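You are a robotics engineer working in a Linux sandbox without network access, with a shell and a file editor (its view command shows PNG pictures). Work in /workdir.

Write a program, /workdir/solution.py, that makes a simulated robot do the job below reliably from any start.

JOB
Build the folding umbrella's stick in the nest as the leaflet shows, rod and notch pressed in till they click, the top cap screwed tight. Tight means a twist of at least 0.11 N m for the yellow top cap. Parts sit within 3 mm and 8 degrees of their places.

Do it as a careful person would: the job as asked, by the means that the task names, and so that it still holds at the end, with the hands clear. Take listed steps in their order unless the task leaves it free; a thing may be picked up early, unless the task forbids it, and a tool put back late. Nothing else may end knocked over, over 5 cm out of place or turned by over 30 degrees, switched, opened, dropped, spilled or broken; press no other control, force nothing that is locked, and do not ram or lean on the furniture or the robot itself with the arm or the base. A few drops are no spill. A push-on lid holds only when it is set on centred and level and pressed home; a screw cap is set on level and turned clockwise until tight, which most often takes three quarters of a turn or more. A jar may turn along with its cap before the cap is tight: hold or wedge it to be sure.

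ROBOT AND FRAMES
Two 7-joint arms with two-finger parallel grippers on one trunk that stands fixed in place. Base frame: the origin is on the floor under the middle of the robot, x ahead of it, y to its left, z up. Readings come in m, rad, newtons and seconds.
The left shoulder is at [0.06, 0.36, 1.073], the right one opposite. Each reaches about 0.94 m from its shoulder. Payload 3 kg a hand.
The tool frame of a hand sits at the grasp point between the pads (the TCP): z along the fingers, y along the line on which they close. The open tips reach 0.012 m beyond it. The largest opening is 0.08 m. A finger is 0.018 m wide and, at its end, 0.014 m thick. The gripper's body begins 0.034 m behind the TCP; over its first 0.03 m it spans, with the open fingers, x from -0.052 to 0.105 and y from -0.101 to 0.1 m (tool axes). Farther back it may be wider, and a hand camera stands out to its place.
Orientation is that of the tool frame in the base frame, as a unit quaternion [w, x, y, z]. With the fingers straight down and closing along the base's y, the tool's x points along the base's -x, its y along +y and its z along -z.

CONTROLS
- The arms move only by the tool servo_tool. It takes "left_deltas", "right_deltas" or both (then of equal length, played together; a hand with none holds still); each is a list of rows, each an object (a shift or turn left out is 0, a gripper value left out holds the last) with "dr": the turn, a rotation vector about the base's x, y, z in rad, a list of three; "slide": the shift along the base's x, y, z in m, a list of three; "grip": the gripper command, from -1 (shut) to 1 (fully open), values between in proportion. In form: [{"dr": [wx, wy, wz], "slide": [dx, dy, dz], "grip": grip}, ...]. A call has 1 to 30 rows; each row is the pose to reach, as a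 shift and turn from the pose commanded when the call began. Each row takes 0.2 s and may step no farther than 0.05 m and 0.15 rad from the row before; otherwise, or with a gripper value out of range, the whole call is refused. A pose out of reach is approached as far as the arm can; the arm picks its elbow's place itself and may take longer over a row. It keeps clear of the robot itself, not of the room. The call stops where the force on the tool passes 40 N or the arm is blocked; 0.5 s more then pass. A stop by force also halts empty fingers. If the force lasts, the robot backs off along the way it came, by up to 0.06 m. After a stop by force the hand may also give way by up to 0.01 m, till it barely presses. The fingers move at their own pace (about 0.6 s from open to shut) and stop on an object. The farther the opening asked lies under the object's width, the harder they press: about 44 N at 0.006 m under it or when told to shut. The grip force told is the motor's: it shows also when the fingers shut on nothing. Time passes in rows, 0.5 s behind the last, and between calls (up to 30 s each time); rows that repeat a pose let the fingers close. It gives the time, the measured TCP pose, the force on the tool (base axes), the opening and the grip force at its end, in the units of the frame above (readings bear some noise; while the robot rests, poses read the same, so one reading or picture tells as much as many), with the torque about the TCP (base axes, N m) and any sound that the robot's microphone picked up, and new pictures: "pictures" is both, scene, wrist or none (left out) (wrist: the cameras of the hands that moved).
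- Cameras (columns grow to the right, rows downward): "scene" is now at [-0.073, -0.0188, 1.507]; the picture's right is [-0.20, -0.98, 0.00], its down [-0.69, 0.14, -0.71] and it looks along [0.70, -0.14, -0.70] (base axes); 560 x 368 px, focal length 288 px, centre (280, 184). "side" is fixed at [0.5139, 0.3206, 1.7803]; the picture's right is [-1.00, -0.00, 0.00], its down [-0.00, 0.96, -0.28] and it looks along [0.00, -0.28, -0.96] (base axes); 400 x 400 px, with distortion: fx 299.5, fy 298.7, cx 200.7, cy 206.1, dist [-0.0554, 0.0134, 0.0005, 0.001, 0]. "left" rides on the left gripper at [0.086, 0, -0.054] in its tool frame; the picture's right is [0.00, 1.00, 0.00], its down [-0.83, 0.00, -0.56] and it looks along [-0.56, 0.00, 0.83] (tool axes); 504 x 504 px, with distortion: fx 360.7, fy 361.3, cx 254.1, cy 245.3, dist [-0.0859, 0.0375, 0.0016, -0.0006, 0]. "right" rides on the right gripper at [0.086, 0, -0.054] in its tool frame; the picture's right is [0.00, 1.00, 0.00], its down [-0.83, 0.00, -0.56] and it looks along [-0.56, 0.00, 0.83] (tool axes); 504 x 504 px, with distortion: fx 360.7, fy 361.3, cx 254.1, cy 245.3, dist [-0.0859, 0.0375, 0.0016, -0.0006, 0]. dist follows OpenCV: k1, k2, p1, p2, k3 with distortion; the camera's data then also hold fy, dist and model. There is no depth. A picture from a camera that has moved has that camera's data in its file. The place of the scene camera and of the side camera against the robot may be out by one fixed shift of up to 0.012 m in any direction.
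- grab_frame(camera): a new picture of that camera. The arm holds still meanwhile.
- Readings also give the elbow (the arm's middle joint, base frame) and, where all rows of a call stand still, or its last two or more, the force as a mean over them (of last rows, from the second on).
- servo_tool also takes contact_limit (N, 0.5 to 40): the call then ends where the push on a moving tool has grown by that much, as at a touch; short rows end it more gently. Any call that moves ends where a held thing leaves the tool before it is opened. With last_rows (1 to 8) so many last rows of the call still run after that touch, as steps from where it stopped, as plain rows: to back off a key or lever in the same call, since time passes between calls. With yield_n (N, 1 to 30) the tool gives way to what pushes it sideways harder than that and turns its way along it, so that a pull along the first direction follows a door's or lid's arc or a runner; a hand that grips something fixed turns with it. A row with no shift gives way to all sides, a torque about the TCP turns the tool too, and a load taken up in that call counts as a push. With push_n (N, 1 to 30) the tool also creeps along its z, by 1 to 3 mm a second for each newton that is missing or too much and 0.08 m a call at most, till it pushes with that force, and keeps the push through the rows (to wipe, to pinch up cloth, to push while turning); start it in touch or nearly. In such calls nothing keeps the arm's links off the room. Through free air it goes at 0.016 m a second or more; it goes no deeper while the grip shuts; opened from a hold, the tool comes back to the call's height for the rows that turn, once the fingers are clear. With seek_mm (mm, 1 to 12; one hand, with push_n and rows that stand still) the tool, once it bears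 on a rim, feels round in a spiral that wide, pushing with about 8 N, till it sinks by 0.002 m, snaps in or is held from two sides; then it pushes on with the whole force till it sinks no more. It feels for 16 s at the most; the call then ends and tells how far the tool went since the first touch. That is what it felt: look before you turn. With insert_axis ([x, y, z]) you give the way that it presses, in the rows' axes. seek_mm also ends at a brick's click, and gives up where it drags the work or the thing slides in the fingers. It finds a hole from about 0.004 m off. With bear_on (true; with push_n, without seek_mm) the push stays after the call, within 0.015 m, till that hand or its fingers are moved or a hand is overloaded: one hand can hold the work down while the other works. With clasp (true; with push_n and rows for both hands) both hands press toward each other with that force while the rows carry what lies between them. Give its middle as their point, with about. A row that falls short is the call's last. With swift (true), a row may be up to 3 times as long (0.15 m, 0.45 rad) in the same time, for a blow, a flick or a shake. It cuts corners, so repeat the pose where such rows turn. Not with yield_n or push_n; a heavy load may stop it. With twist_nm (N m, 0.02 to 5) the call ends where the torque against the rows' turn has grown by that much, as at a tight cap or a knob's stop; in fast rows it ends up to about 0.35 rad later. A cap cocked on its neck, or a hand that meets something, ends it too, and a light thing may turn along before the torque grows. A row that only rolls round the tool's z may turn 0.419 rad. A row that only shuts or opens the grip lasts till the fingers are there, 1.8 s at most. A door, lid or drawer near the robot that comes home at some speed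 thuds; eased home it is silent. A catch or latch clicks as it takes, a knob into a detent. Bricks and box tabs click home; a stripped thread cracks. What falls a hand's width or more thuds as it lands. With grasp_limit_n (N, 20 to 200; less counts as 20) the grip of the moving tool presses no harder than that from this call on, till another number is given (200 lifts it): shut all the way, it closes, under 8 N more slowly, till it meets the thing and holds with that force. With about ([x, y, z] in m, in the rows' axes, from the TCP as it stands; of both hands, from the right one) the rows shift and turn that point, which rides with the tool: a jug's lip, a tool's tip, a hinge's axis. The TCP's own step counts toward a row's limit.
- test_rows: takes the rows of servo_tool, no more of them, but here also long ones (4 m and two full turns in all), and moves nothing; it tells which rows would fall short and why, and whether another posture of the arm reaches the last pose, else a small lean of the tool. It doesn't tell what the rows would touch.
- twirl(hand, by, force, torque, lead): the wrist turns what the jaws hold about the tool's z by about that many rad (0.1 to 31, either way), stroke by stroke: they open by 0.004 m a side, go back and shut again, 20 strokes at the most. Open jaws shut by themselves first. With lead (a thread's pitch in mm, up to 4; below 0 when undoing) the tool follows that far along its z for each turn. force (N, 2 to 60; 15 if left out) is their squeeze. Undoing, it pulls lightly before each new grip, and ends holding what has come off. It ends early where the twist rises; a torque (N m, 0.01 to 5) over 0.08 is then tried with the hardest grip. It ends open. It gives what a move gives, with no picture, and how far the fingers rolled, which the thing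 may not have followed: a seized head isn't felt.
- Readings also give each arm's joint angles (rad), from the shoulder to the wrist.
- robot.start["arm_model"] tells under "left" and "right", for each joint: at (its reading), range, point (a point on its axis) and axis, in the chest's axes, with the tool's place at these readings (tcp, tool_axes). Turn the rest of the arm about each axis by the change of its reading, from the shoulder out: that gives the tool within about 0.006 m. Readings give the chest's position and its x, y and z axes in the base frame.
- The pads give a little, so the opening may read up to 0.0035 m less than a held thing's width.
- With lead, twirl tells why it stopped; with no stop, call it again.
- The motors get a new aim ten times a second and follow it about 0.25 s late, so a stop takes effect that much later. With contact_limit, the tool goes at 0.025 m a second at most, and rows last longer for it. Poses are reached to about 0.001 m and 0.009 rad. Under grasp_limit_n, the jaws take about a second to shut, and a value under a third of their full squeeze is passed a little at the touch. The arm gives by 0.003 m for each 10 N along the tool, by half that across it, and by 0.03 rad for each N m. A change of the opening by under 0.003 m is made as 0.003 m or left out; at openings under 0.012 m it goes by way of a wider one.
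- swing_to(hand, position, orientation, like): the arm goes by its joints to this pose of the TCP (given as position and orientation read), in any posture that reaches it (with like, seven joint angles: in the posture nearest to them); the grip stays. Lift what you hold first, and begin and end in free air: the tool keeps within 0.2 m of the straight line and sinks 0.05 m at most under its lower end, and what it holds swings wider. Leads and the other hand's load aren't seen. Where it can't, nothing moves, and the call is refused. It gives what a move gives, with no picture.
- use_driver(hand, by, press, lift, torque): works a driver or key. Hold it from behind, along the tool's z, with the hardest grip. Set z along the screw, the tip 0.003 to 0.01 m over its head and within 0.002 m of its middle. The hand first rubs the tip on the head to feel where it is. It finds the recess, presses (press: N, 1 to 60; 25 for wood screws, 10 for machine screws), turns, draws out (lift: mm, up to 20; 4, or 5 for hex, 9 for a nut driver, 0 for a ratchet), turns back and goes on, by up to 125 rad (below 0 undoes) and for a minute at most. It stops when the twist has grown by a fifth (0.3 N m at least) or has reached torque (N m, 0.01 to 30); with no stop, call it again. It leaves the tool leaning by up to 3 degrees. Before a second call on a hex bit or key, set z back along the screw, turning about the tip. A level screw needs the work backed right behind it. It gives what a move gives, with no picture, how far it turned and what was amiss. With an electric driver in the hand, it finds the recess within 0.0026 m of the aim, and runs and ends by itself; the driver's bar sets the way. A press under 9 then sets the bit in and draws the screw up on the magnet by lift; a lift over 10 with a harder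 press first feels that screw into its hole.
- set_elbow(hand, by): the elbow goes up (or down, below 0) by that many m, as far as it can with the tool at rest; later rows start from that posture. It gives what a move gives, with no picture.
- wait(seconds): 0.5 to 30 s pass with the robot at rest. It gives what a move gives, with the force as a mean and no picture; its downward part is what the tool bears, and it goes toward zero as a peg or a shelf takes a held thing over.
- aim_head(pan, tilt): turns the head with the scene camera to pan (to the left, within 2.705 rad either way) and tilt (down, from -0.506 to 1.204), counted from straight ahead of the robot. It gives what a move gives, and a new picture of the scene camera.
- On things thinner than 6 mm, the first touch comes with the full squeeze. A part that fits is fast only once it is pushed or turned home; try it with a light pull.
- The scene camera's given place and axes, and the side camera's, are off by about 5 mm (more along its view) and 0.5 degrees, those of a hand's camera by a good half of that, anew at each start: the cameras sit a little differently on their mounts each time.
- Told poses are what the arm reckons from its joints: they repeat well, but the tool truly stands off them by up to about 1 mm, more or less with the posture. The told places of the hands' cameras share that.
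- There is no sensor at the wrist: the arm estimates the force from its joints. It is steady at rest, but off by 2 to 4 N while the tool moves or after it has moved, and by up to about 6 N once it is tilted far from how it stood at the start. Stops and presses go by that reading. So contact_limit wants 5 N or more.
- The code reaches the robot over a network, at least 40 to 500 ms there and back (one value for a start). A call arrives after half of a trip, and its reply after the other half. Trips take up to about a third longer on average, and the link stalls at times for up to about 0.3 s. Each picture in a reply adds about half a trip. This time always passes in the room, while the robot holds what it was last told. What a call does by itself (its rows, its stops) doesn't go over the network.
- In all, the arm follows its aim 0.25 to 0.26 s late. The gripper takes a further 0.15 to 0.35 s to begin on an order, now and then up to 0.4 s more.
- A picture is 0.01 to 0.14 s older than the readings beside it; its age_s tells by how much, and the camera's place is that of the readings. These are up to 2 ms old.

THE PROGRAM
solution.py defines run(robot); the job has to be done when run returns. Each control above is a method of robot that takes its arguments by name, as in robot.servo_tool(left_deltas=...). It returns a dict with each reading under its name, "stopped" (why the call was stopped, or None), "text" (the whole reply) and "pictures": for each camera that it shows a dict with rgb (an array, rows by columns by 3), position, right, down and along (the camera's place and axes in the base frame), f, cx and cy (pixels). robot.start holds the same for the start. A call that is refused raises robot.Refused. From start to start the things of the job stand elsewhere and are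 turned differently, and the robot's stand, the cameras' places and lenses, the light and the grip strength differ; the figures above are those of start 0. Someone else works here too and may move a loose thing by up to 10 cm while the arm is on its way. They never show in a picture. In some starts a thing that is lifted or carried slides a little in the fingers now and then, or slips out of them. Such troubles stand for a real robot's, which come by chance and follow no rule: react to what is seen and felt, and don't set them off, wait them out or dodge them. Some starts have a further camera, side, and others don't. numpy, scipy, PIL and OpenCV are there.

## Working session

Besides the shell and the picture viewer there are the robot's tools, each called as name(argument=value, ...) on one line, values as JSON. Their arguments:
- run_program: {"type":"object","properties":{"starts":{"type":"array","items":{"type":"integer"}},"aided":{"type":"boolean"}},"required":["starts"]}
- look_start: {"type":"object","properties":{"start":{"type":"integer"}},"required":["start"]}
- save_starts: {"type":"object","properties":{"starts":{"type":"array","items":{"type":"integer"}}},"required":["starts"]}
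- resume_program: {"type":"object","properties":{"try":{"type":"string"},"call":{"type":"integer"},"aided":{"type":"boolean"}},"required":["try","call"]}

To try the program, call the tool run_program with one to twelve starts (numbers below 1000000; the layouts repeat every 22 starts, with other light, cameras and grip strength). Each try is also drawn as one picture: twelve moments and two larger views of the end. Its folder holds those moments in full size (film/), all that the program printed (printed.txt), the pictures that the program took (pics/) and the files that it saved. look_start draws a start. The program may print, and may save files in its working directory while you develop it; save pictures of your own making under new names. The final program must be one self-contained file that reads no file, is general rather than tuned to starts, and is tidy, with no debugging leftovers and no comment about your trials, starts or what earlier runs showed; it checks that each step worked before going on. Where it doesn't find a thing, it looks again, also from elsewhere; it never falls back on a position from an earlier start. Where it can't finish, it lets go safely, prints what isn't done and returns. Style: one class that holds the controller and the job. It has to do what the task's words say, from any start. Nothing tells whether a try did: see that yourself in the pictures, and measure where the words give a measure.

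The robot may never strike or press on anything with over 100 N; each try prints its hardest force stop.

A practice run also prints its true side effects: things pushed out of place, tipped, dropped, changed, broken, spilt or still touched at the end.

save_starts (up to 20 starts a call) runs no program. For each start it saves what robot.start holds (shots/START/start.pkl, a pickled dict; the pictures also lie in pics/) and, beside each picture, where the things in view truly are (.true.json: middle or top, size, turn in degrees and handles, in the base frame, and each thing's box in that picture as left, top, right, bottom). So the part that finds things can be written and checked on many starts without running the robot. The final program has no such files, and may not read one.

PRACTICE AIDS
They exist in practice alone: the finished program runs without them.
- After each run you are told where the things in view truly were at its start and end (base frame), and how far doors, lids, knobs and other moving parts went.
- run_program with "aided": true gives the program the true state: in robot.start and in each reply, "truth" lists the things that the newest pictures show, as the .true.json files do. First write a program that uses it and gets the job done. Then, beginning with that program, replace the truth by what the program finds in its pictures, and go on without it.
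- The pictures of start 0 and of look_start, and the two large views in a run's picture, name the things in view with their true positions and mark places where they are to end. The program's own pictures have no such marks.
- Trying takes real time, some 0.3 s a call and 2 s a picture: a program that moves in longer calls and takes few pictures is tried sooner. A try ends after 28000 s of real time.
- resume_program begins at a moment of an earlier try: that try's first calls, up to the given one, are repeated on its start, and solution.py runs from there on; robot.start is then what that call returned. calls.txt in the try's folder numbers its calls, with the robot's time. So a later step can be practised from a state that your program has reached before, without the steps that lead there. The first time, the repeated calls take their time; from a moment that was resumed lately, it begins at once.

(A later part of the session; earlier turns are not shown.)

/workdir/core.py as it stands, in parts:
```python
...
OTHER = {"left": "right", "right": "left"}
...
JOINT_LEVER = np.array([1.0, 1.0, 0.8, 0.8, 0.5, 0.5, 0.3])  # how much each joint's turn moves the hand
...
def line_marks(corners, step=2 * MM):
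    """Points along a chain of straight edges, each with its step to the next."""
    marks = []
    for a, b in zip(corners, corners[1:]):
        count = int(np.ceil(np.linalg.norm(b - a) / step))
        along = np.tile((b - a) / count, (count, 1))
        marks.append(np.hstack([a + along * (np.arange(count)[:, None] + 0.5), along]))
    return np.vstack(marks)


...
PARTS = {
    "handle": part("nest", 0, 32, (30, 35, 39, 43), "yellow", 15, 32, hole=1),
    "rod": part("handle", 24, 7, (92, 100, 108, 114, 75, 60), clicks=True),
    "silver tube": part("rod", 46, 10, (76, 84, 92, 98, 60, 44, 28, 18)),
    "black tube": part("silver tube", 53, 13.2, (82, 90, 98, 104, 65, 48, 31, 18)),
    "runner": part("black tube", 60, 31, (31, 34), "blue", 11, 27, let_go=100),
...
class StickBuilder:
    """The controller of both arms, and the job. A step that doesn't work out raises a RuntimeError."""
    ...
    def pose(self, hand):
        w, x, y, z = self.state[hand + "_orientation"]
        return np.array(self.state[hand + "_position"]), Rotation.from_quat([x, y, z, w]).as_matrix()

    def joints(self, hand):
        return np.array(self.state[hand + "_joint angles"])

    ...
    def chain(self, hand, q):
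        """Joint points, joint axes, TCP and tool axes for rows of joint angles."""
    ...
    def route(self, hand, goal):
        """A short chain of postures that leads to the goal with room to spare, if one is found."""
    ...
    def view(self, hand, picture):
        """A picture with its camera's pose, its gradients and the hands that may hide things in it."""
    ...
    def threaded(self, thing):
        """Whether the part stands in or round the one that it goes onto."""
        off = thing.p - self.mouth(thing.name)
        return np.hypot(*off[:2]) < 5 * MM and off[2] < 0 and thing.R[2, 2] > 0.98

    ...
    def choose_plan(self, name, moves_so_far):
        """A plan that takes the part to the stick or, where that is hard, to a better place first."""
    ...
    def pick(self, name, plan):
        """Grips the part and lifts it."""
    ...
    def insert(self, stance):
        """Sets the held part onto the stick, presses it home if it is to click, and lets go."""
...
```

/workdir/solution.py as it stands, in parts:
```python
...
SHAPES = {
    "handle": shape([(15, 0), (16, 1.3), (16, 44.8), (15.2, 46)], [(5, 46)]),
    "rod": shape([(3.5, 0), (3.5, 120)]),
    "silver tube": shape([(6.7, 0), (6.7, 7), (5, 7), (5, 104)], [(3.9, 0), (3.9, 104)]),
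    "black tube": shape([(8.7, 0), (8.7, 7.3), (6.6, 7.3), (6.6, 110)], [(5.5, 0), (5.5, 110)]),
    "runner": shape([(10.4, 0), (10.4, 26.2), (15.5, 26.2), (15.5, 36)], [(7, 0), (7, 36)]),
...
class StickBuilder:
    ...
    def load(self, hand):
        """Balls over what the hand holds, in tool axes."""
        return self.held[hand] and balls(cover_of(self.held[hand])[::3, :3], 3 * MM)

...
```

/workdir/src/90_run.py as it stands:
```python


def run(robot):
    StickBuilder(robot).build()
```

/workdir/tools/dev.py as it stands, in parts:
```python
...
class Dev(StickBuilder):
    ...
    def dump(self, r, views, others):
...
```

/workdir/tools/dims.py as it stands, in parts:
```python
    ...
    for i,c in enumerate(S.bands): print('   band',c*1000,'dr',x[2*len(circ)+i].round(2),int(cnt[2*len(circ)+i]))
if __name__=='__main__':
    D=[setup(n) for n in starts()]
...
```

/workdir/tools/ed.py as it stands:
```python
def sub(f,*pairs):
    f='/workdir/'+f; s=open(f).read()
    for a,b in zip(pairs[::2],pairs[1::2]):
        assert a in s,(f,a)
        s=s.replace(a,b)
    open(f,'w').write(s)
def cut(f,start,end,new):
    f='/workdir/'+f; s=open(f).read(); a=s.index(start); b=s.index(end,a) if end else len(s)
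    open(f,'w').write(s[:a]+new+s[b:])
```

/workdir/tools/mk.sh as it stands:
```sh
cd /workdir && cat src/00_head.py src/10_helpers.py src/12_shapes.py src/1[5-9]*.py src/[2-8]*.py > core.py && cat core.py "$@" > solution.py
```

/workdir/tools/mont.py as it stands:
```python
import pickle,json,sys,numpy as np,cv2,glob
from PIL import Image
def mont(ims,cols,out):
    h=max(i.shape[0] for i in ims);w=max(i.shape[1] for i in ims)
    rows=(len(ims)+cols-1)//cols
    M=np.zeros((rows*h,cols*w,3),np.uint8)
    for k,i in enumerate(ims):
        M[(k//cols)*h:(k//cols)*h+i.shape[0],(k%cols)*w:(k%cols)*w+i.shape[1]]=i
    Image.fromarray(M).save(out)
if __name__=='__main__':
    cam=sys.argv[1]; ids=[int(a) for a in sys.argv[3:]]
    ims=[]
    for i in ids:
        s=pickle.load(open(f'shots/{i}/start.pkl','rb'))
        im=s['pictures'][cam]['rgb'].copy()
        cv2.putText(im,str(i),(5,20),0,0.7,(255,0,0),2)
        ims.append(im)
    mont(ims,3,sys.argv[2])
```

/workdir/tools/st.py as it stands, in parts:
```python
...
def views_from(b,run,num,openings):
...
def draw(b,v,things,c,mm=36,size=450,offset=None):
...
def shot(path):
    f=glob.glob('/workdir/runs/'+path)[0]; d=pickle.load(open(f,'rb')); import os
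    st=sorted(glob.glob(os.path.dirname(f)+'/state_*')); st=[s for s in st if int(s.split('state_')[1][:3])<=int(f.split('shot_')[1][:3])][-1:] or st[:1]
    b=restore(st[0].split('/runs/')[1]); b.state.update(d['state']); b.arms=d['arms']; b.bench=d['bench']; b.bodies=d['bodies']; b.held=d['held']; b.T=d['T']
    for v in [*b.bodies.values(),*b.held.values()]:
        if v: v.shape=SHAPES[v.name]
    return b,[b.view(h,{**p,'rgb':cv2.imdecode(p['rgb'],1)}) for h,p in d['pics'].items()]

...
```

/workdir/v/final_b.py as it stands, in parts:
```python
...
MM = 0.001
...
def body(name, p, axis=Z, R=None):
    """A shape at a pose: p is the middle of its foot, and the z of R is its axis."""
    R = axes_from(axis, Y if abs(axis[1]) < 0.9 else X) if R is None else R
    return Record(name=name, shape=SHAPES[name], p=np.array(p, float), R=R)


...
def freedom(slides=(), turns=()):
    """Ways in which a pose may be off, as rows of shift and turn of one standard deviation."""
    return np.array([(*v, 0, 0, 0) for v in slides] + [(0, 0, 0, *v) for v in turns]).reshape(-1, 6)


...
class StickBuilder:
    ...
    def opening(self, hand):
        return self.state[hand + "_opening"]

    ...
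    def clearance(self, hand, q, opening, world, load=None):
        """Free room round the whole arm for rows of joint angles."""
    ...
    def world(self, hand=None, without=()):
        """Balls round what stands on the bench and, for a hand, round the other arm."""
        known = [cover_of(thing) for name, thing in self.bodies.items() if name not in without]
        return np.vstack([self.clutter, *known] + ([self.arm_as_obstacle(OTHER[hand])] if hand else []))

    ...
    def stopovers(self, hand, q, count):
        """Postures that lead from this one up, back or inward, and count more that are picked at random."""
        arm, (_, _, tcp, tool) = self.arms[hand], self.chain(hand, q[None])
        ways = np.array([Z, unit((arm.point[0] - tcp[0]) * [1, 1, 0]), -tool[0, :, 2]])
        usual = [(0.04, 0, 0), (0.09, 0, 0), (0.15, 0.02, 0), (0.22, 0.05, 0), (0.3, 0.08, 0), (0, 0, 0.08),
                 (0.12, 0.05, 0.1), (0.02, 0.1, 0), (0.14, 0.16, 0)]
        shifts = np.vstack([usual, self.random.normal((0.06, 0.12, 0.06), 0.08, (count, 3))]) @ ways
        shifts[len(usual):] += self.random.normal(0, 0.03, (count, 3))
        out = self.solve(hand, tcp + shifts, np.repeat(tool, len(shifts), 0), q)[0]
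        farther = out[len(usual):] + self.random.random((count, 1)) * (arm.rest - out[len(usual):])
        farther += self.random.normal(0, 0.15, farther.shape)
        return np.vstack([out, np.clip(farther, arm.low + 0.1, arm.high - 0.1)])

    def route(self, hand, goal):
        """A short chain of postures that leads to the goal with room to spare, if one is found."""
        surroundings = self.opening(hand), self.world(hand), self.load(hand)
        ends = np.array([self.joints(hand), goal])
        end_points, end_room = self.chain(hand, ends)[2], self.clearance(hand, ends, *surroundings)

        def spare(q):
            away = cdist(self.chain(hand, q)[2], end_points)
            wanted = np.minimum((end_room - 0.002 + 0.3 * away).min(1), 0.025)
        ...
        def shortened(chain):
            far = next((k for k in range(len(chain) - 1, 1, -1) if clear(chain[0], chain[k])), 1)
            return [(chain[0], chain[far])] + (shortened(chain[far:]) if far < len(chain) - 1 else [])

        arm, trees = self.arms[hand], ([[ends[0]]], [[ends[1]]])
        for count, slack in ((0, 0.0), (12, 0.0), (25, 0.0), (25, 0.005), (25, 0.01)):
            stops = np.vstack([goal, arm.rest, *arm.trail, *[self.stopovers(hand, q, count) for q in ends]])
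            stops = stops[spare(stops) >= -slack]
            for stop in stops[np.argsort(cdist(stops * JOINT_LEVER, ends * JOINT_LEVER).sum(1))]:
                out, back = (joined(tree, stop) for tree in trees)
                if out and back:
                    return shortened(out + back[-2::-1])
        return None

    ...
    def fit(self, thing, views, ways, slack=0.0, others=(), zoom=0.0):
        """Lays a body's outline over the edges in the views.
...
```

View /workdir/runs/058_start46/film.png

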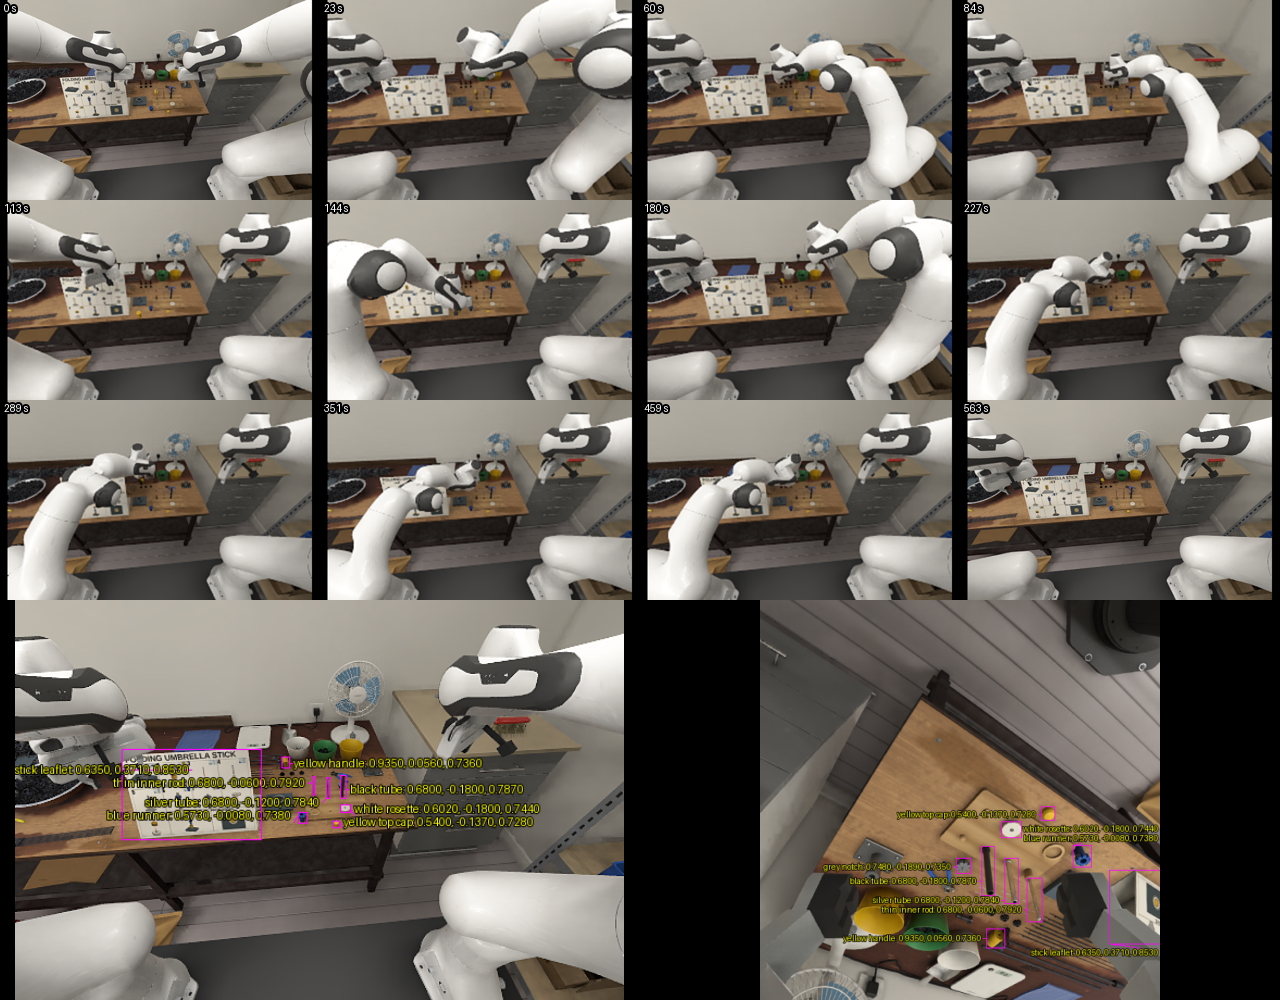

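```bash
cd /workdir && cat tools/st.py; grep -n "def choose_plan" -B62 -A48 solution.py | cut -d- -f2- | grep -v '^$' | sed -n '1,125p'
```

```text
import sys,pickle,glob,time; sys.path.insert(0,'/workdir'); sys.path.insert(0,'/workdir/tools')
from core import *
np.set_printoptions(suppress=True,linewidth=200,precision=3)
def restore(path):
    d=pickle.load(open(glob.glob('/workdir/runs/'+path)[0],'rb')); b=StickBuilder.__new__(StickBuilder); vars(b).update(d)
    for k,v in b.bodies.items(): v.shape=SHAPES[k]
    for a in b.arms.values(): a.trail=getattr(a,'trail',[])
    return b

import json
from PIL import Image
def views_from(b,run,num,openings):
    pics={}
    for h in OTHER:
        f=glob.glob(f'/workdir/runs/{run}*/pics/{num:03d}_{h}.json')
        if not f: continue
        d={k:(np.array(v) if isinstance(v,list) else v) for k,v in json.load(open(f[0])).items()}; d['rgb']=np.array(Image.open(f[0][:-4]+'png').convert('RGB')); pics[h]=d
        R=axes_from(d['along'],d['down'])@b.arms[h].eye_axes.T; x,y,z,w=Rotation.from_matrix(R).as_quat()
        b.state.update({h+'_position':d['position']-R@b.arms[h].eye,h+'_orientation':[w,x,y,z],h+'_opening':openings[h]})
    return [b.view(h,d) for h,d in pics.items()]
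def draw(b,v,things,c,mm=36,size=450,offset=None):
    v=Record(**vars(v))
    if offset is not None: v.offset=offset
    u=b.project(v,np.array(c)); s=size/2/(mm/1000/((c-v.p)@v.R[:,2])*v.focal[0])
    M=np.array([[s,0,size/2-s*u[0]],[0,s,size/2-s*u[1]]])
    im=cv2.warpAffine((255*(v.rgb/255)**.7).astype(np.uint8),M,(size,size),flags=cv2.INTER_CUBIC)
    for t in things:
        _,px,_,_=b.outline(v,t,[o for o in things if o is not t])
        for x in px@M[:,:2].T+M[:,2]: cv2.circle(im,(int(x[0]*16),int(x[1]*16)),14,(255,0,0),-1,cv2.LINE_AA,4)
    return im
from mont import mont
def shot(path):
    f=glob.glob('/workdir/runs/'+path)[0]; d=pickle.load(open(f,'rb')); import os
    st=sorted(glob.glob(os.path.dirname(f)+'/state_*')); st=[s for s in st if int(s.split('state_')[1][:3])<=int(f.split('shot_')[1][:3])][-1:] or st[:1]
    b=restore(st[0].split('/runs/')[1]); b.state.update(d['state']); b.arms=d['arms']; b.bench=d['bench']; b.bodies=d['bodies']; b.held=d['held']; b.T=d['T']
    for v in [*b.bodies.values(),*b.held.values()]:
        if v: v.shape=SHAPES[v.name]
    return b,[b.view(h,{**p,'rgb':cv2.imdecode(p['rgb'],1)}) for h,p in d['pics'].items()]

def views(run,pat,lo=0,hi=999):
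    out=[]
    for f in sorted(glob.glob(f'/workdir/runs/{run}/{pat}')):
        if lo<=int(f.split('shot_')[1][:3])<=hi:
            b,vs=shot(f.split('/runs/')[1]); out+=vs
    return b,out
def firsts(b,run):
    b.first_views=pickle.load(open(glob.glob(f'/workdir/runs/{run}/state_*_handle.pkl')[0],'rb'))['first_views']
    for v in b.first_views: v.rgb=v.rgb.astype(np.float32)
        leans = sorted(np.radians(np.arange(-steepest, steepest + 1, step)), key=abs)
        grips, best = {lean: self.grips(name, lean) for lean in leans}, Record(cost=np.inf)
        for goal, lean in itertools.product(goals, leans):
            price, choice = goal.price + goal.lean_price * (0.3 * bool(lean) + abs(lean)), Record(cost=np.inf)
            for grip in grips[lean]:
                if grip.price >= min(choice.cost, best.cost - price - 0.5):
                    break
                grip.picks = grip.picks or self.hand_poses(grip.held, feet, axes, APPROACH * Z, world)
                if len(grip.picks.p):
                    puts = self.hand_poses(grip.held, goal.feet, goal.axes, goal.rise * Z, world)
                    cost = grip.price + grip.picks.price.min() + puts.price.min(initial=np.inf)
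                    choice = Record(cost=cost, grip=grip, puts=puts) if cost < choice.cost else choice
            for hand in OTHER if price + choice.cost < best.cost - 0.5 else ():
                grip = choice.grip
                pick = grip.stances[hand] = grip.stances.get(hand) or self.stance(hand, grip.picks, world)
                if price + grip.price + pick.cost < best.cost:
                    put = self.stance(hand, choice.puts, world)
                    cost = price + grip.price + pick.cost + put.cost
                    if cost < best.cost:
                        best = Record(cost=cost, hand=hand, held=grip.held, pick=pick, put=put)
        return best
    def mouth(self, name):
        """The middle of the top of the part that this one goes onto."""
        return on_axis(self.bodies[PARTS[name].onto], 1)
    def seated(self, name):
        """The part in its place on the stick."""
        return body(name, self.mouth(name) * [1, 1, 0] + (self.bodies["nest"].p[2] + PARTS[name].seat) * Z)
    def threaded(self, thing):
        """Whether the part stands in or round the one that it goes onto."""
        off = thing.p - self.mouth(thing.name)
        return np.hypot(*off[:2]) < 5 * MM and off[2] < 0 and thing.R[2, 2] > 0.98
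    def stick_goal(self, name):
        foot = self.mouth(name) * [1, 1, 0] + (self.bodies["nest"].p[2] + PARTS[name].let_go) * Z
        return Record(price=0.0, lean_price=1.0, feet=foot, axes=turn(np.outer(np.arange(24) * np.pi / 12, Z)),
                      rise=self.mouth(name)[2] + APPROACH - foot[2])
    def bench_goals(self, name):
        """Poses on bare wood within reach of both hands, upright or, at a price, on the side."""
        world = self.world(without=[name])
        room = (cdist(self.bare_wood, world[:, :3]) - world[:, 3]).min(1)
        reach = cdist(self.bare_wood[:, :2], [arm.point[0][:2] for arm in self.arms.values()]).max(1)
        cost = 30 * np.maximum(0.06 - room, 0) + 15 * np.maximum(reach - 0.74, 0)
        spots = []
        for k in np.argsort(cost):
            if room[k] > 0.03 and len(spots) < 3 and all(np.linalg.norm(self.bare_wood[k] - spot) > 0.05
                                                         for _, spot in spots):
                spots.append((cost[k], self.bare_wood[k]))
        goals = []
        squat = (0, 0), (15, 1), (30, 4), (75, 6), (90, 6), (105, 7), (120, 9)
        for tilt, price in ((90, 2), (80, 4), (100, 4), (0, 4)) if name in LONG else squat:
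            axes = np.vstack([turn(np.outer(np.arange(12) * np.pi / 6, Z)) @ turn(np.radians(side) * Y)
                              for side in {tilt, -tilt}])
            height = MM - (axes[:, 2] @ SHAPES[name].cover[:, :3].T).min(1)
            feet = np.outer(height, Z) - SHAPES[name].height / 2 * axes[:, :, 2] * [1, 1, 0]
            goals += [Record(price=price + extra, lean_price=0.3, feet=feet + spot, axes=axes, rise=APPROACH)
                      for extra, spot in spots]
        return sorted(goals, key=lambda goal: goal.price)
1326:    def choose_plan(self, name, moves_so_far):
        """A plan that takes the part to the stick or, where that is hard, to a better place first."""
        for step in (15, 5):
            direct = self.plan(name, [self.stick_goal(name)], 105, step)
            direct.to_stick = True
            if direct.cost < 4 + 3 * moves_so_far:
                return direct
            detour = self.plan(name, self.bench_goals(name), 180, step)
            detour.to_stick = False
            if min(direct.cost, detour.cost) < np.inf:
                return direct if direct.cost < detour.cost + 2 else detour
        raise RuntimeError(f"no hand can get at the {name}")
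    def turning_stances(self, hand, world):
        """Ways for a hand to stand over the cap with room for a stroke, the cheapest first."""
        step = np.pi / 12
        R = axes_from(-Z, bearing(np.arange(24) * step))
        p = np.tile(self.bodies["cap"].p + CAP_GRIP * Z, (len(R), 1))
        swept, cost, stances = [self.solve(hand, p, R)[0]], 0.0, []
        before = self.solve(hand, p + APPROACH * Z, R, swept[0])[0]
        for stroke in np.arange(8) * step:
            q, strain = self.solve(hand, p, R @ turn(stroke * Z), swept[-1])
            room = self.clearance(hand, q, TWIRL_OPENING, world)
            wrist_room = np.where(SIDE[hand] > 0, q[:, 6] - self.arms[hand].low[6], self.arms[hand].high[6] - q[:, 6])
            free = (room > 0) & (wrist_room > 0.5)
            cost = np.maximum(cost, np.where(free, strain + 3 * np.maximum(0, 1 - room / 0.01), np.inf))
            swept.append(q)
            stances += [Record(cost=cost[k] + 1.5 / stroke, hand=hand, p=p[k], R=R[k], way_out=APPROACH * Z,
                               opening=TWIRL_OPENING, stroke=stroke, before=before[k],
                               swept=[q[k] for q in swept[1:]])
                        for k in np.flatnonzero(np.isfinite(cost)) if stroke > step]
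        return sorted(stances, key=lambda stance: stance.cost)
    def holding_stances(self, hand, world):
        """Ways for a hand to hold the notch's skirt from the side, camera down, the cheapest first."""
        axes, stances = turn(np.outer(np.arange(48) * np.pi / 24, Z)), []
        for short, pitch in itertools.product((0.0, 4 * MM), (0.0, 0.1, -0.1)):
            up = turn(pitch * Y) @ -X
            held = body("notch", PAD_MIDDLE + short * Z + SKIRT_GRIP * up, R=axes_from(up, Y))
            poses = self.hand_poses(held, self.bodies["notch"].p, axes, -0.04 * axes @ held.R[2], world)
            poses.price += 250 * short + 8 * abs(pitch)
            stances += itertools.islice(self.stances(hand, poses, world), 8)
        return sorted(stances, key=lambda stance: stance.cost)
    def screw_plan(self):
        """Stances in which one hand turns the cap while the other holds the notch."""
        world, best = self.world(without=("notch", "rosette", "cap")), Record(cost=np.inf)
        for hand in OTHER:
            turners = self.turning_stances(hand, world)
```

```bash
cd /workdir && sed -n '/    def stances/,/    def plan/p' solution.py | grep -v '^$'; sed -n '/    def plan/,/leans = sorted/p' solution.py; nproc; ls runs/0[2-5]*/state_*_handle.pkl | wc -l; ls -d runs/02[5-9]* runs/03[0-9]* runs/044* | tr '\n' ' ' | sed 's/runs\///g'
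```

```text
    def stances(self, hand, poses, world):
        """The arm's ways to take the tool poses, the cheapest first: its postures there and before."""
        if not len(poses.p):
            return
        there, strain = self.solve(hand, poses.p, poses.R)
        before, early_strain = self.solve(hand, poses.p + poses.way_out, poses.R, there)
        cost = np.maximum(strain, early_strain) + poses.price
        cost += 0.1 * np.linalg.norm((before - self.arms[hand].rest) * JOINT_LEVER, axis=1)
        for k in np.argsort(cost)[:np.isfinite(cost).sum()]:
            if self.clearance(hand, np.array([there[k], before[k]]), poses.opening, world).min() > 0:
                yield Record(cost=cost[k], hand=hand, p=poses.p[k], R=poses.R[k], way_out=poses.way_out[k],
                             opening=poses.opening, there=there[k], before=before[k])
    def stance(self, hand, poses, world):
        return next(self.stances(hand, poses, world), Record(cost=np.inf))
    def plan(self, name, goals, steepest, step=15):
    def plan(self, name, goals, steepest, step=15):
        """The cheapest way for one hand to take the part and bring it to one of the goals.

        A goal has a price, rows of poses (feet, axes) and the rise from which the hand comes down.
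        The part's axis may lean from the tool's by up to steepest degrees, which are tried step by step.
        """
        thing, world = self.bodies[name], self.world(without=[name])
        either = [thing, flipped(thing)] if name in REVERSIBLE else [thing]
        rolls = turn(np.outer(np.radians(np.arange(0, 360, step)), Z))
        axes = np.vstack([axes_from(one.R[:, 2], np.cross(Z, one.R[:, 2]) + 1e-6 * Y) @ rolls for one in either])
        feet = np.repeat([one.p for one in either], len(rolls), 0)
        leans = sorted(np.radians(np.arange(-steepest, steepest + 1, step)), key=abs)
2
37
025_start1 025_start15 025_start3 025_start6 026_start14 026_start2 026_start4 026_start9 027_start14 028_start14 029_start14 030_start12 030_start17 030_start19 030_start20 030_start5 030_start7 031_start0 031_start18 031_start20 031_start21 032_start22 032_start23 032_start24 032_start25 032_start26 032_start27 039_start22 039_start24 039_start505 039_start510 039_start535 039_start571 044_start38 044_start41 
```

```bash
cd /workdir && cat > tools/carry.py <<'EOF'
import sys; sys.path.insert(0,'/workdir/tools')
from st import *
import os, multiprocessing as mp
def put_arm(b,h,q,opening):
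    _,_,tcp,tool=b.chain(h,q[None]); x,y,z,w=Rotation.from_matrix(tool[0]).as_quat()
    b.state.update({h+'_joint angles':q,h+'_position':tcp[0],h+'_orientation':[w,x,y,z],h+'_opening':opening})
def case(f):
    try:
        b,_=shot(f.split('/runs/')[1])
        name=next(n for n in PARTS if n not in b.done)
        if name not in b.bodies or (name=='cap' and b.threaded(b.bodies[name])): return None
        b.random=np.random.default_rng(0); t0=time.time()
        plan=b.choose_plan(name,0); h=plan.hand; t1=time.time()
        put_arm(b,OTHER[h],b.arms[OTHER[h]].rest,.08); put_arm(b,h,plan.pick.before,PARTS[name].width)
        b.bodies.pop(name); b.held[h]=plan.held; b.arms[h].trail=[]
        legs=b.route(h,plan.put.before)
        if not legs: return (f[14:-14],name,plan.to_stick,plan.cost,9,9,9,9,9,t1-t0,time.time()-t1)
        q=np.vstack([a+np.outer(np.linspace(0,1,30),c-a) for a,c in legs]); p=b.chain(h,q)[2]
        L=np.linalg.norm(np.diff(p,axis=0),axis=1).sum()
        return (f[14:-14],name,plan.to_stick,plan.cost,p[:,2].max()-max(p[0,2],p[-1,2]),L,np.linalg.norm(p[0]-p[-1]),sum(np.abs((c-a)*JOINT_LEVER).max() for a,c in legs),len(legs),t1-t0,time.time()-t1)
    except Exception as e: return ('ERR',f,repr(e))
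if __name__=='__main__':
    fs=sorted(sum([glob.glob(f'/workdir/runs/{r}/shot_*_reach_for.pkl') for r in ('031_*','032_*','039_*','044_*','058_*')],[]))
    R=[r for r in mp.Pool(2).map(case,fs,1) if r]; print([r for r in R if r[0]=='ERR'][:3]); R=[r for r in R if r[0]!='ERR']
    pickle.dump(R,open('/workdir/carry_%s.pkl'%sys.argv[1],'wb'))
    for n in PARTS:
        A=np.array([r[3:] for r in R if r[1]==n],float); print(f'{n:12s}',len(A),'noroute',(A[:,1]==9).sum(),end=' '); A=A[A[:,1]<9]
        print('cost %.2f extra height med/90/max'%A[:,0].mean(),np.percentile(A[:,1],[50,90,100]).round(2),'length',np.percentile(A[:,2],[50,90]).round(2),'straight',np.median(A[:,3]).round(2),'joint',np.percentile(A[:,4],[50,90]).round(1),'legs',A[:,5].mean().round(1),'t',A[:,6:].mean(0).round(1))
    print([(r[0],r[1],round(r[4],2),round(r[7],1)) for r in R if r[4]>.08])
EOF
sh tools/mk.sh src/90_run.py; OMP_NUM_THREADS=1 timeout 570 python tools/carry.py a
```

```text
[('ERR', '/workdir/runs/031_start0/shot_024_reach_for.pkl', 'AttributeError("\'types.SimpleNamespace\' object has no attribute \'gain\'")'), ('ERR', '/workdir/runs/031_start0/shot_054_reach_for.pkl', 'AttributeError("\'types.SimpleNamespace\' object has no attribute \'gain\'")'), ('ERR', '/workdir/runs/031_start0/shot_085_reach_for.pkl', 'AttributeError("\'types.SimpleNamespace\' object has no attribute \'gain\'")')]
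handle       13 noroute 0 cost 1.55 extra height med/90/max [0.09 0.19 0.2 ] length [0.38 0.67] straight 0.25 joint [0.8 1.8] legs 2.6 t [25.   0.6]
rod          8 noroute 0 cost 0.33 extra height med/90/max [0. 0. 0.] length [0.15 0.16] straight 0.15 joint [0.3 0.4] legs 1.0 t [0.4 0.1]
silver tube  8 noroute 0 cost 0.76 extra height med/90/max [0. 0. 0.] length [0.25 0.26] straight 0.25 joint [0.5 0.5] legs 1.0 t [0.7 0.1]
black tube   8 noroute 0 cost 0.97 extra height med/90/max [0. 0. 0.] length [0.3  0.31] straight 0.3 joint [0.5 0.6] legs 1.0 t [1.1 0.1]
runner       8 noroute 0 cost 0.72 extra height med/90/max [0. 0. 0.] length [0.4  0.44] straight 0.38 joint [0.7 0.9] legs 1.5 t [0.4 0.2]
notch        10 noroute 0 cost 1.39 extra height med/90/max [0.   0.08 0.08] length [0.38 0.43] straight 0.25 joint [0.6 0.8] legs 2.0 t [1.2 0.4]
rosette      8 noroute 0 cost 0.39 extra height med/90/max [0.   0.04 0.04] length [0.35 0.4 ] straight 0.32 joint [0.6 0.8] legs 2.0 t [0.5 0.2]
cap          8 noroute 0 cost 0.81 extra height med/90/max [0.02 0.04 0.04] length [0.38 0.45] straight 0.33 joint [0.6 0.9] legs 2.1 t [1.  0.3]
[('039_start24/shot_034', 'handle', np.float64(0.2), np.float64(1.8)), ('039_start24/shot_063', 'handle', np.float64(0.09), np.float64(0.8)), ('039_start510/shot_030', 'handle', np.float64(0.15), np.float64(0.9)), ('039_start535/shot_033', 'handle', np.float64(0.15), np.float64(1.0)), ('039_start571/shot_192', 'notch', np.float64(0.08), np.float64(0.6)), ('044_start38/shot_029', 'handle', np.float64(0.08), np.float64(0.6)), ('044_start41/shot_032', 'handle', np.float64(0.15), np.float64(1.9)), ('058_start46/shot_035', 'handle', np.float64(0.2), np.float64(1.8)), ('058_start46/shot_063', 'handle', np.float64(0.09), np.float64(0.8))]
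```

```bash
cd /workdir && sed -n '/    def clearance/,/    def shift/p' solution.py | grep -v '^$' | head -60; cat > tools/carry2.py <<'EOF'
import sys; sys.path.insert(0,'/workdir/tools')
from carry import *
import st
_r=st.restore
def restore(path):
    b=_r(path)
    return b
def prep(f):
    try:
        d=pickle.load(open(f,'rb')); S=sorted(glob.glob(os.path.dirname(f)+'/state_*')); S=[s for s in S if int(s.split('state_')[1][:3])<=int(f.split('shot_')[1][:3])][-1:] or S[:1]
        b=restore(S[0].split('/runs/')[1]); b.state.update(d['state']); b.arms=d['arms']; b.bench=d['bench']; b.bodies=d['bodies']; b.held=d['held']; b.first_views=[]
        for v in [*b.bodies.values(),*b.held.values()]:
            if v: v.shape=SHAPES[v.name]
        name=next(n for n in PARTS if n not in b.done)
        if name not in b.bodies or name in ('rod','silver tube','black tube') or (name=='cap' and b.threaded(b.bodies[name])): return None
        b.random=np.random.default_rng(0)
        plan=b.choose_plan(name,0); h=plan.hand
        put_arm(b,OTHER[h],b.arms[OTHER[h]].rest,.08); put_arm(b,h,plan.pick.before,PARTS[name].width)
        b.bodies.pop(name); b.held[h]=plan.held; b.arms[h].trail=[]
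        return f[14:-14],name,b,plan
    except Exception as e: print(f,repr(e))
if __name__=='__main__':
    fs=sorted(sum([glob.glob(f'/workdir/runs/{r}/shot_*_reach_for.pkl') for r in ('026_*','030_*','031_*','032_*','039_*','044_*','058_*')],[]))
    R=[r for r in mp.Pool(2).map(prep,fs,1) if r]; pickle.dump(R,open('/workdir/carry_cases.pkl','wb')); print(len(R))
EOF
OMP_NUM_THREADS=1 timeout 575 python tools/carry2.py 2>&1 | tail -5
```

```text
    def clearance(self, hand, q, opening, world, load=None):
        """Free room round the whole arm for rows of joint angles."""
        points, axes, tcp, tool = self.chain(hand, q)
        centres, radii = self.arm_balls(hand, points, axes)
        gap = (cdist(centres.reshape(-1, 3), world[:, :3]) - world[:, 3]).min(1).reshape(len(q), -1)
        gap = np.minimum(gap, centres[:, :, 2] - self.bench) - radii
        trunk = np.minimum(tcp[:, 0], centres[:, 6:, 0].min(1)) - 0.24
        return np.minimum(np.minimum(gap.min(1), trunk), self.hand_clearance(tcp, tool, opening, world, load))
    # ---------------------------------------------------------------- moves
    def world(self, hand=None, without=()):
        """Balls round what stands on the bench and, for a hand, round the other arm."""
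        known = [cover_of(thing) for name, thing in self.bodies.items() if name not in without]
        return np.vstack([self.clutter, *known] + ([self.arm_as_obstacle(OTHER[hand])] if hand else []))
    def load(self, hand):
        """Balls over what the hand holds, in tool axes."""
        return self.held[hand] and balls(cover_of(self.held[hand])[::3, :3], 3 * MM)
    def shift(self, hand, slide=np.zeros(3), twist=np.zeros(3), step=0.02, opening=None, **options):
126
```

```bash
cd /workdir && cat > tools/carry3.py <<'EOF'
import sys; sys.path.insert(0,'/workdir/tools')
from carry import *
CASES=pickle.load(open('/workdir/carry_cases.pkl','rb'))
def one(k):
    tag,name,b,plan=CASES[k]; h=plan.hand; t=time.time()
    legs=b.route(h,plan.put.before); t=time.time()-t
    if not legs: return tag,name,9,9,9,9,9,t,9
    q=np.vstack([a+np.outer(np.linspace(0,1,30),c-a) for a,c in legs]); p=b.chain(h,q)[2]
    room=b.clearance(h,q,b.opening(h),b.world(h),b.load(h))
    return tag,name,p[:,2].max()-max(p[0,2],p[-1,2]),np.linalg.norm(np.diff(p,axis=0),axis=1).sum(),sum(np.abs((c-a)*JOINT_LEVER).max() for a,c in legs),np.abs((q[0]-q[-1])*JOINT_LEVER).max(),room.min()-min(room[0],room[-1],.015),t,p[:,2].max()-b.bench
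if __name__=='__main__':
    R=mp.Pool(2).map(one,range(len(CASES)),1)
    for n in PARTS:
        A=np.array([r[2:] for r in R if r[1]==n],float)
        if not len(A): continue
        print(f'{n:8s}',len(A),'noroute',(A[:,0]==9).sum(),end=' '); A=A[A[:,0]<9]
        print('extra',np.percentile(A[:,0],[50,75,90,100]).round(2),'top',np.percentile(A[:,6],[50,90]).round(2),'len',np.percentile(A[:,1],[50,90]).round(2),'joint',np.percentile(A[:,2],[50,90]).round(1),'direct',np.percentile(A[:,3],[50,90]).round(1),'room %.3f'%A[:,4].min(),'t %.1f'%A[:,5].mean())
EOF
OMP_NUM_THREADS=1 python tools/carry3.py; cp -r src v/src_b
python - <<'EOF'
import sys; sys.path.insert(0,'tools')
from ed import sub
import glob
f=[x for x in glob.glob('src/*.py') if 'def route' in open(x).read()][0]
sub(f,'''        usual = [(0.04, 0, 0), (0.09, 0, 0), (0.15, 0.02, 0), (0.22, 0.05, 0), (0.3, 0.08, 0), (0, 0, 0.08),
                 (0.12, 0.05, 0.1), (0.02, 0.1, 0), (0.14, 0.16, 0)]
''','''        usual = [(0.02, 0, 0), (0.04, 0, 0), (0.065, 0, 0), (0.09, 0, 0), (0.12, 0, 0), (0.15, 0.02, 0),
                 (0.22, 0.05, 0), (0.3, 0.08, 0), (0, 0, 0.08), (0.12, 0.05, 0.1), (0.02, 0.1, 0), (0.14, 0.16, 0)]
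''','''            for stop in stops[np.argsort(cdist(stops * JOINT_LEVER, ends * JOINT_LEVER).sum(1))]:
''','''            price = cdist(stops * JOINT_LEVER, ends * JOINT_LEVER).sum(1)
            price += 30 * bool(self.held[hand]) * self.chain(hand, stops)[2][:, 2]  # a part is carried low
            for stop in stops[np.argsort(price)]:
''')
EOF
sh tools/mk.sh src/90_run.py; echo; OMP_NUM_THREADS=1 python tools/carry3.py; cp v/final_b.py solution.py
```

```text
handle   31 noroute 0 extra [0.09 0.15 0.2  0.22] top [0.2  0.29] len [0.45 0.75] joint [0.9 1.9] direct [0.5 1.1] room -0.000 t 1.1
runner   23 noroute 0 extra [0.   0.   0.   0.04] top [0.27 0.27] len [0.38 0.45] joint [0.6 0.9] direct [0.5 0.9] room 0.000 t 0.3
notch    26 noroute 0 extra [0.   0.   0.06 0.08] top [0.25 0.31] len [0.36 0.43] joint [0.6 1. ] direct [0.5 0.9] room 0.000 t 0.4
rosette  22 noroute 0 extra [0.   0.04 0.04 0.08] top [0.26 0.3 ] len [0.37 0.41] joint [0.7 0.8] direct [0.6 0.7] room 0.005 t 0.3
cap      24 noroute 0 extra [0.   0.02 0.04 0.04] top [0.27 0.31] len [0.38 0.46] joint [0.6 0.9] direct [0.5 0.9] room 0.000 t 0.3

handle   31 noroute 0 extra [0.09 0.13 0.15 0.17] top [0.2  0.23] len [0.47 0.84] joint [0.9 2.2] direct [0.5 1.1] room -0.000 t 1.2
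runner   23 noroute 0 extra [0. 0. 0. 0.] top [0.27 0.27] len [0.38 0.45] joint [0.6 0.9] direct [0.5 0.9] room 0.000 t 0.3
notch    26 noroute 0 extra [0.   0.   0.02 0.04] top [0.25 0.27] len [0.36 0.44] joint [0.6 1. ] direct [0.5 0.9] room 0.000 t 0.5
rosette  22 noroute 0 extra [0. 0. 0. 0.] top [0.26 0.26] len [0.36 0.38] joint [0.8 0.9] direct [0.6 0.7] room 0.005 t 0.4
cap      24 noroute 0 extra [0. 0. 0. 0.] top [0.26 0.27] len [0.36 0.44] joint [0.6 1.1] direct [0.5 0.9] room 0.000 t 0.3
```

```bash
cd /workdir && cat > /tmp/ro.py <<'EOF'
import sys; sys.path.insert(0,'/workdir/tools')
from st import *
b=restore('058_start46/state_*_handle.pkl'); print('bench',b.bench,'rosette',b.bodies['rosette'].p*1000,'eye err',b.arms['right'].eye_error*1000,'gain',b.arms['right'].gain)
ims=[]
for n in (311,318,326):
    b.state['left_position']=[.44,.42,1.1]
    vs=views_from(b,'055_start46',n,{'right':.0472,'left':.08})
    for dz in (0,):
        t=body('rosette',b.bodies['rosette'].p+dz*MM*Z)
        for rep in range(2):
            r=b.fit(t,vs,freedom(np.diag([1.5,1.5,.2])*MM),0.0,[b.bodies['board']])
            print(n,dz,r.p*1000,round(r.support,2),'grain',vs[0].grain)
    r2=b.fit(t,vs,freedom(np.diag([1.5,1.5,3])*MM),0.0,[b.bodies['board']]); print('  free z',r2.p*1000,round(r2.support,2))
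    ims.append(draw(b,vs[0],[r],r.p,30,360))
mont(ims,3,'/workdir/m46b.png')
EOF
python /tmp/ro.py; sed -n '/    def locate/,/^    def [a-z_]*(.*$/p' v/final_b.py | head -40; sed -n '/    def inspect/,/    def locate/p' v/final_b.py | grep -v '^$' | head -60
```

```text
bench 0.7205951093628704 rosette [ 602.138 -179.613  742.595] eye err [ 5.722  2.208 -6.346] gain 1.0
311 0 [ 604.588 -181.281  742.593] 0.66 grain 4.522341
311 0 [ 604.588 -181.281  742.593] 0.66 grain 4.522341
  free z [ 604.592 -181.266  742.574] 0.66
318 0 [ 604.281 -181.529  742.556] 0.65 grain 4.6114187
318 0 [ 604.281 -181.528  742.555] 0.65 grain 4.6114187
  free z [ 604.365 -181.407  742.354] 0.65
326 0 [ 604.457 -181.352  742.6  ] 0.61 grain 4.48217
326 0 [ 604.457 -181.352  742.6  ] 0.61 grain 4.48217
  free z [ 604.449 -181.364  742.621] 0.61
    def locate(self, name):
        """Measures where a part lies."""
        for guess in self.search(name):
            self.bodies[name] = guess
            thing = self.inspect(guess)
            if thing:
                self.bodies[name] = thing
                return
        self.bodies.pop(name, None)
        raise RuntimeError(f"the {name} was not found")

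    # ---------------------------------------------------------------- choosing a grasp

    @staticmethod
    def grips(name, lean):
    def inspect(self, guess):
        """The exact pose of a part that is thought to lie so, or None where it isn't there."""
        name, views = guess.name, []
        while len(views) < 4:
            views.append(self.close_up(guess, views))
            if name not in LONG and not len(self.grazing_planes(views[-1], name, on_axis(guess, 0.5))):
                return None
            thing = len(views) > 1 and self.recognise(guess, views)
            if thing and thing.support > max(0.33, self.covered_support(thing, views)):
                plain = thing.R[2, 2] > 0.98 and thing.lead > 0.1
                if plain or len(views) == 4 or (len(views) == 3 and thing.lead > 0.06):
                    return self.settled(thing, 3 * MM)
        return None
    def covered_support(self, thing, views):
        """For a tube on the stick, how well the thinner part that it would cover explains the views."""
        onto = PARTS[thing.name].onto
        if thing.name in LONG and onto in LONG and onto in self.done and self.threaded(thing):
            return self.fit(self.bodies[onto], views, freedom(1.5 * MM * np.eye(3), [0.02 * X, 0.02 * Y]), 1.0).support
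        return 0.0
    def search(self, name):
        """Places where a part may be: first where it was last seen, then from new looks at the bench."""
        if name in self.bodies:
            yield self.bodies[name]
        self.bodies.pop(name, None)
        views = self.overview_again()
        board = self.find_board(views)
        if board and board.support > 0.45:
            self.bodies["board"] = body("board", board.p * [1, 1, 0] + (self.bench + BOARD_TOP) * Z, R=board.R)
        self.place_parts(views, [other for other in PARTS if other != name and other not in self.done])
        hints = [self.seated(name)] + [self.on_board(name) for _ in ON_BOARD.keys() & {name}]
        hints += [body(name, self.mouth(name) - 8 * MM * Z)] if name == "runner" else []
        yield from self.candidates(views, name, hints)
        if name not in LONG:
            self.bodies.pop(name, None)
            yield from self.candidates(self.overview(0.08), name)
    def locate(self, name):
```

View /workdir/m46b.png

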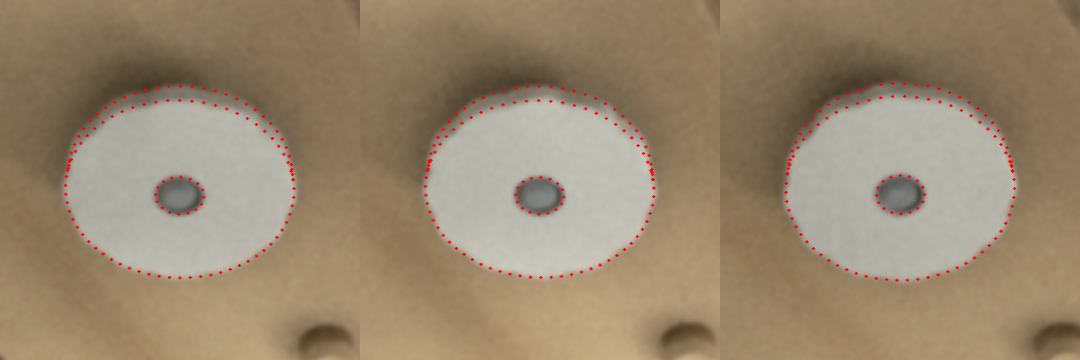

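```bash
cd /workdir && sed -n '/    def learn_bench/,/    def [a-k]/p' v/final_b.py | grep -v '^$' | head -50; grep -n "eye_error" v/final_b.py; cat > /tmp/ro2.py <<'EOF'
import sys; sys.path.insert(0,'/workdir/tools')
from st import *
for run in ('055_start46','058_start46'):
  b=restore('058_start46/state_*_handle.pkl'); b.arms['right'].eye_error=np.zeros(3)
  ns=[int(f.split('/')[-1][:3]) for f in sorted(glob.glob(f'/workdir/runs/{run}/pics/*_right.png'))][:4]
  for n in ns:
    v=[x for x in views_from(b,run,n,{'right':.08,'left':.08}) if x.hand=='right'][0]
    p,R,_=v.hands[1]
    for rep in range(2):
        pads=b.fit(body('pads',p,R=R),[v],freedom(R.T*3.5*MM)); print(run,n,round(pads.support,2),((p-pads.p)@R*1000).round(1),end=' | ')
    print()
import collections
E=[]
for f in sorted(glob.glob('/workdir/runs/0[2-5]*/state_*_handle.pkl')):
    d=pickle.load(open(f,'rb')); E+=[a.eye_error*1000 for a in d['arms'].values()]
E=np.array(E); print('mean',E.mean(0),'sd',E.std(0),'min',E.min(0),'max',E.max(0))
EOF
python /tmp/ro2.py
```

```text
    def learn_bench(self):
        """Finds the nest, the board, the leaflet, the parts and whatever else stands on the bench."""
        for hand in OTHER:
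            self.glide(hand, self.pose(hand)[0] * [1, 1, 0] + (SAFE_HEIGHT + 0.1) * Z, step=0.04)
        for stray in (0.0, 0.05, 0.08):
            self.bench = SAFE_HEIGHT
            views = self.overview(stray)
            for hand in OTHER:
                own = [view for view in views if view.hand == hand]
                self.calibrate(hand, own)
                self.learn_wood(hand, own)
            self.bench = 0.7
            nest = self.find_nest(views)
            self.bench = nest.p[2] - NEST_TOP
            board = self.find_board(views)
            if nest.support > 0.45 and board and board.support > 0.45:
                break
        else:
            self.bench = SAFE_HEIGHT
            raise RuntimeError("the nest and the board of parts were not found")
        self.bench = board.p[2] - BOARD_TOP
        nest.p[2] = self.bench + NEST_TOP
        self.bodies = {"nest": nest, "board": board, "leaflet": self.find_leaflet(views)}
        self.place_parts(views, list(PARTS))
        self.map_clutter(views)
        self.first_views = views
    def on_board(self, name):
        board = self.bodies["board"]
        return body(name, board.p + board.R @ ON_BOARD[name])
    def place_parts(self, views, names):
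        """Notes roughly where these parts are."""
        for name in names:
            for thing in [self.on_board(name)] if name in ON_BOARD else self.candidates(views, name)[:1]:
                self.bodies[name] = thing
    def candidates(self, views, name, hints=()):
359:                      eye=(picture["position"] - p) @ R, eye_error=np.zeros(3), trail=[],
620:                      p=p + R @ (arm.eye + arm.eye_error), R=R @ arm.eye_axes, offset=np.zeros(2),
785:        self.arms[hand].eye_error = self.arms[hand].eye_error + np.median(good, 0)
055_start46 0 0.73 [ 5.8  2.2 -6.3] | 055_start46 0 0.52 [ 1.6 -0.3 -3.9] | 
055_start46 16 0.7 [ 5.8  2.2 -6.3] | 055_start46 16 0.7 [ 5.8  2.2 -6.3] | 
055_start46 20 0.48 [ 1.7 -0.2 -3.9] | 055_start46 20 0.48 [ 1.7 -0.2 -3.9] | 
055_start46 23 0.52 [ 1.6 -0.3 -3.8] | 055_start46 23 0.72 [ 5.8  2.2 -6.3] | 
058_start46 0 0.73 [ 5.8  2.2 -6.3] | 058_start46 0 0.52 [ 1.6 -0.3 -3.9] | 
058_start46 16 0.71 [ 5.8  2.2 -6.3] | 058_start46 16 0.71 [ 5.8  2.2 -6.3] | 
058_start46 20 0.71 [ 5.7  2.2 -6.3] | 058_start46 20 0.71 [ 5.7  2.2 -6.3] | 
058_start46 22 0.52 [ 1.6 -0.3 -3.9] | 058_start46 22 0.72 [ 5.8  2.2 -6.3] | 
mean [ 0.06   0.107 -1.271] sd [2.472 2.112 3.062] min [-6.3   -4.46  -7.105] max [5.722 3.946 4.842]
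```

```bash
cd /workdir && cat > /tmp/cal.py <<'EOF'
import sys; sys.path.insert(0,'/workdir/tools')
from st import *
import multiprocessing as mp
class Rb:
    class Refused(Exception): pass
def one(f):
    r=Rb(); r.start=pickle.load(open(f,'rb')); b=StickBuilder(r); out=[]
    for h in OTHER:
        v=b.view(h,r.start['pictures'][h]); p,R=b.pose(h); res=[]; t=time.time()
        for free in (3.5,5):
            for rep in range(6):
                pads=b.fit(body('pads',p,R=R),[v],freedom(R.T*free*MM)); res.append((pads.support,*((p-pads.p)@R*1000)))
        out.append((f.split('/')[-2],h,np.array(res).reshape(2,6,4),(time.time()-t)/12))
    return out
if __name__=='__main__':
    R=sum(mp.Pool(2).map(one,sorted(glob.glob('/workdir/shots/*/start.pkl'))),[]); pickle.dump(R,open('/tmp/cal.pkl','wb'))
    print(len(R),'t',np.mean([r[3] for r in R]))
    miss=[]
    for s,h,A,_ in R:
        best=A.reshape(-1,4)[np.argmax(A[:,:,0])]; m=(np.linalg.norm(A[:,:,1:]-best[1:],axis=2)>1).sum(1); miss.append(m)
        if m.max()>=2: print(s,h,m,best.round(2),A.reshape(-1,4)[np.argmax(np.linalg.norm(A[:,:,1:]-best[1:],axis=2))].round(2))
    print('miss rate',np.mean(miss,0)/6)
EOF
OMP_NUM_THREADS=1 timeout 570 python /tmp/cal.py
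```

```text
252 t 0.045434432764532705
44 right [4 1] [ 0.67  4.89 -2.39 -8.58] [ 0.43 -2.51  2.15 -2.13]
500 right [6 3] [ 0.73  7.33 -3.87 -5.  ] [ 0.51  3.08 -1.32 -2.53]
516 right [4 0] [ 0.74  6.33  0.82 -7.41] [ 0.52  2.12  3.16 -4.92]
525 left [4 1] [  0.65   2.88   0.5  -11.36] [ 0.41 -1.2   2.8  -7.69]
527 left [2 0] [ 0.77 -6.62 -1.45  6.25] [0.34 0.91 3.55 1.85]
530 left [6 1] [ 0.75  5.04 -4.03 -7.01] [ 0.42  1.27 -1.43 -4.06]
591 right [6 3] [ 0.7   8.76  2.02 -8.69] [ 0.42  1.    1.83 -2.24]
592 left [2 0] [ 0.7   4.72 -0.87 -9.83] [ 0.47  0.63  1.49 -5.99]
594 right [2 0] [ 0.59  5.39 -1.54 -3.59] [ 0.44  1.42  0.88 -1.31]
7 left [2 0] [ 0.75  4.53  3.73 -2.41] [ 0.53  0.6   1.27 -0.35]
miss rate [0.03  0.007]
```

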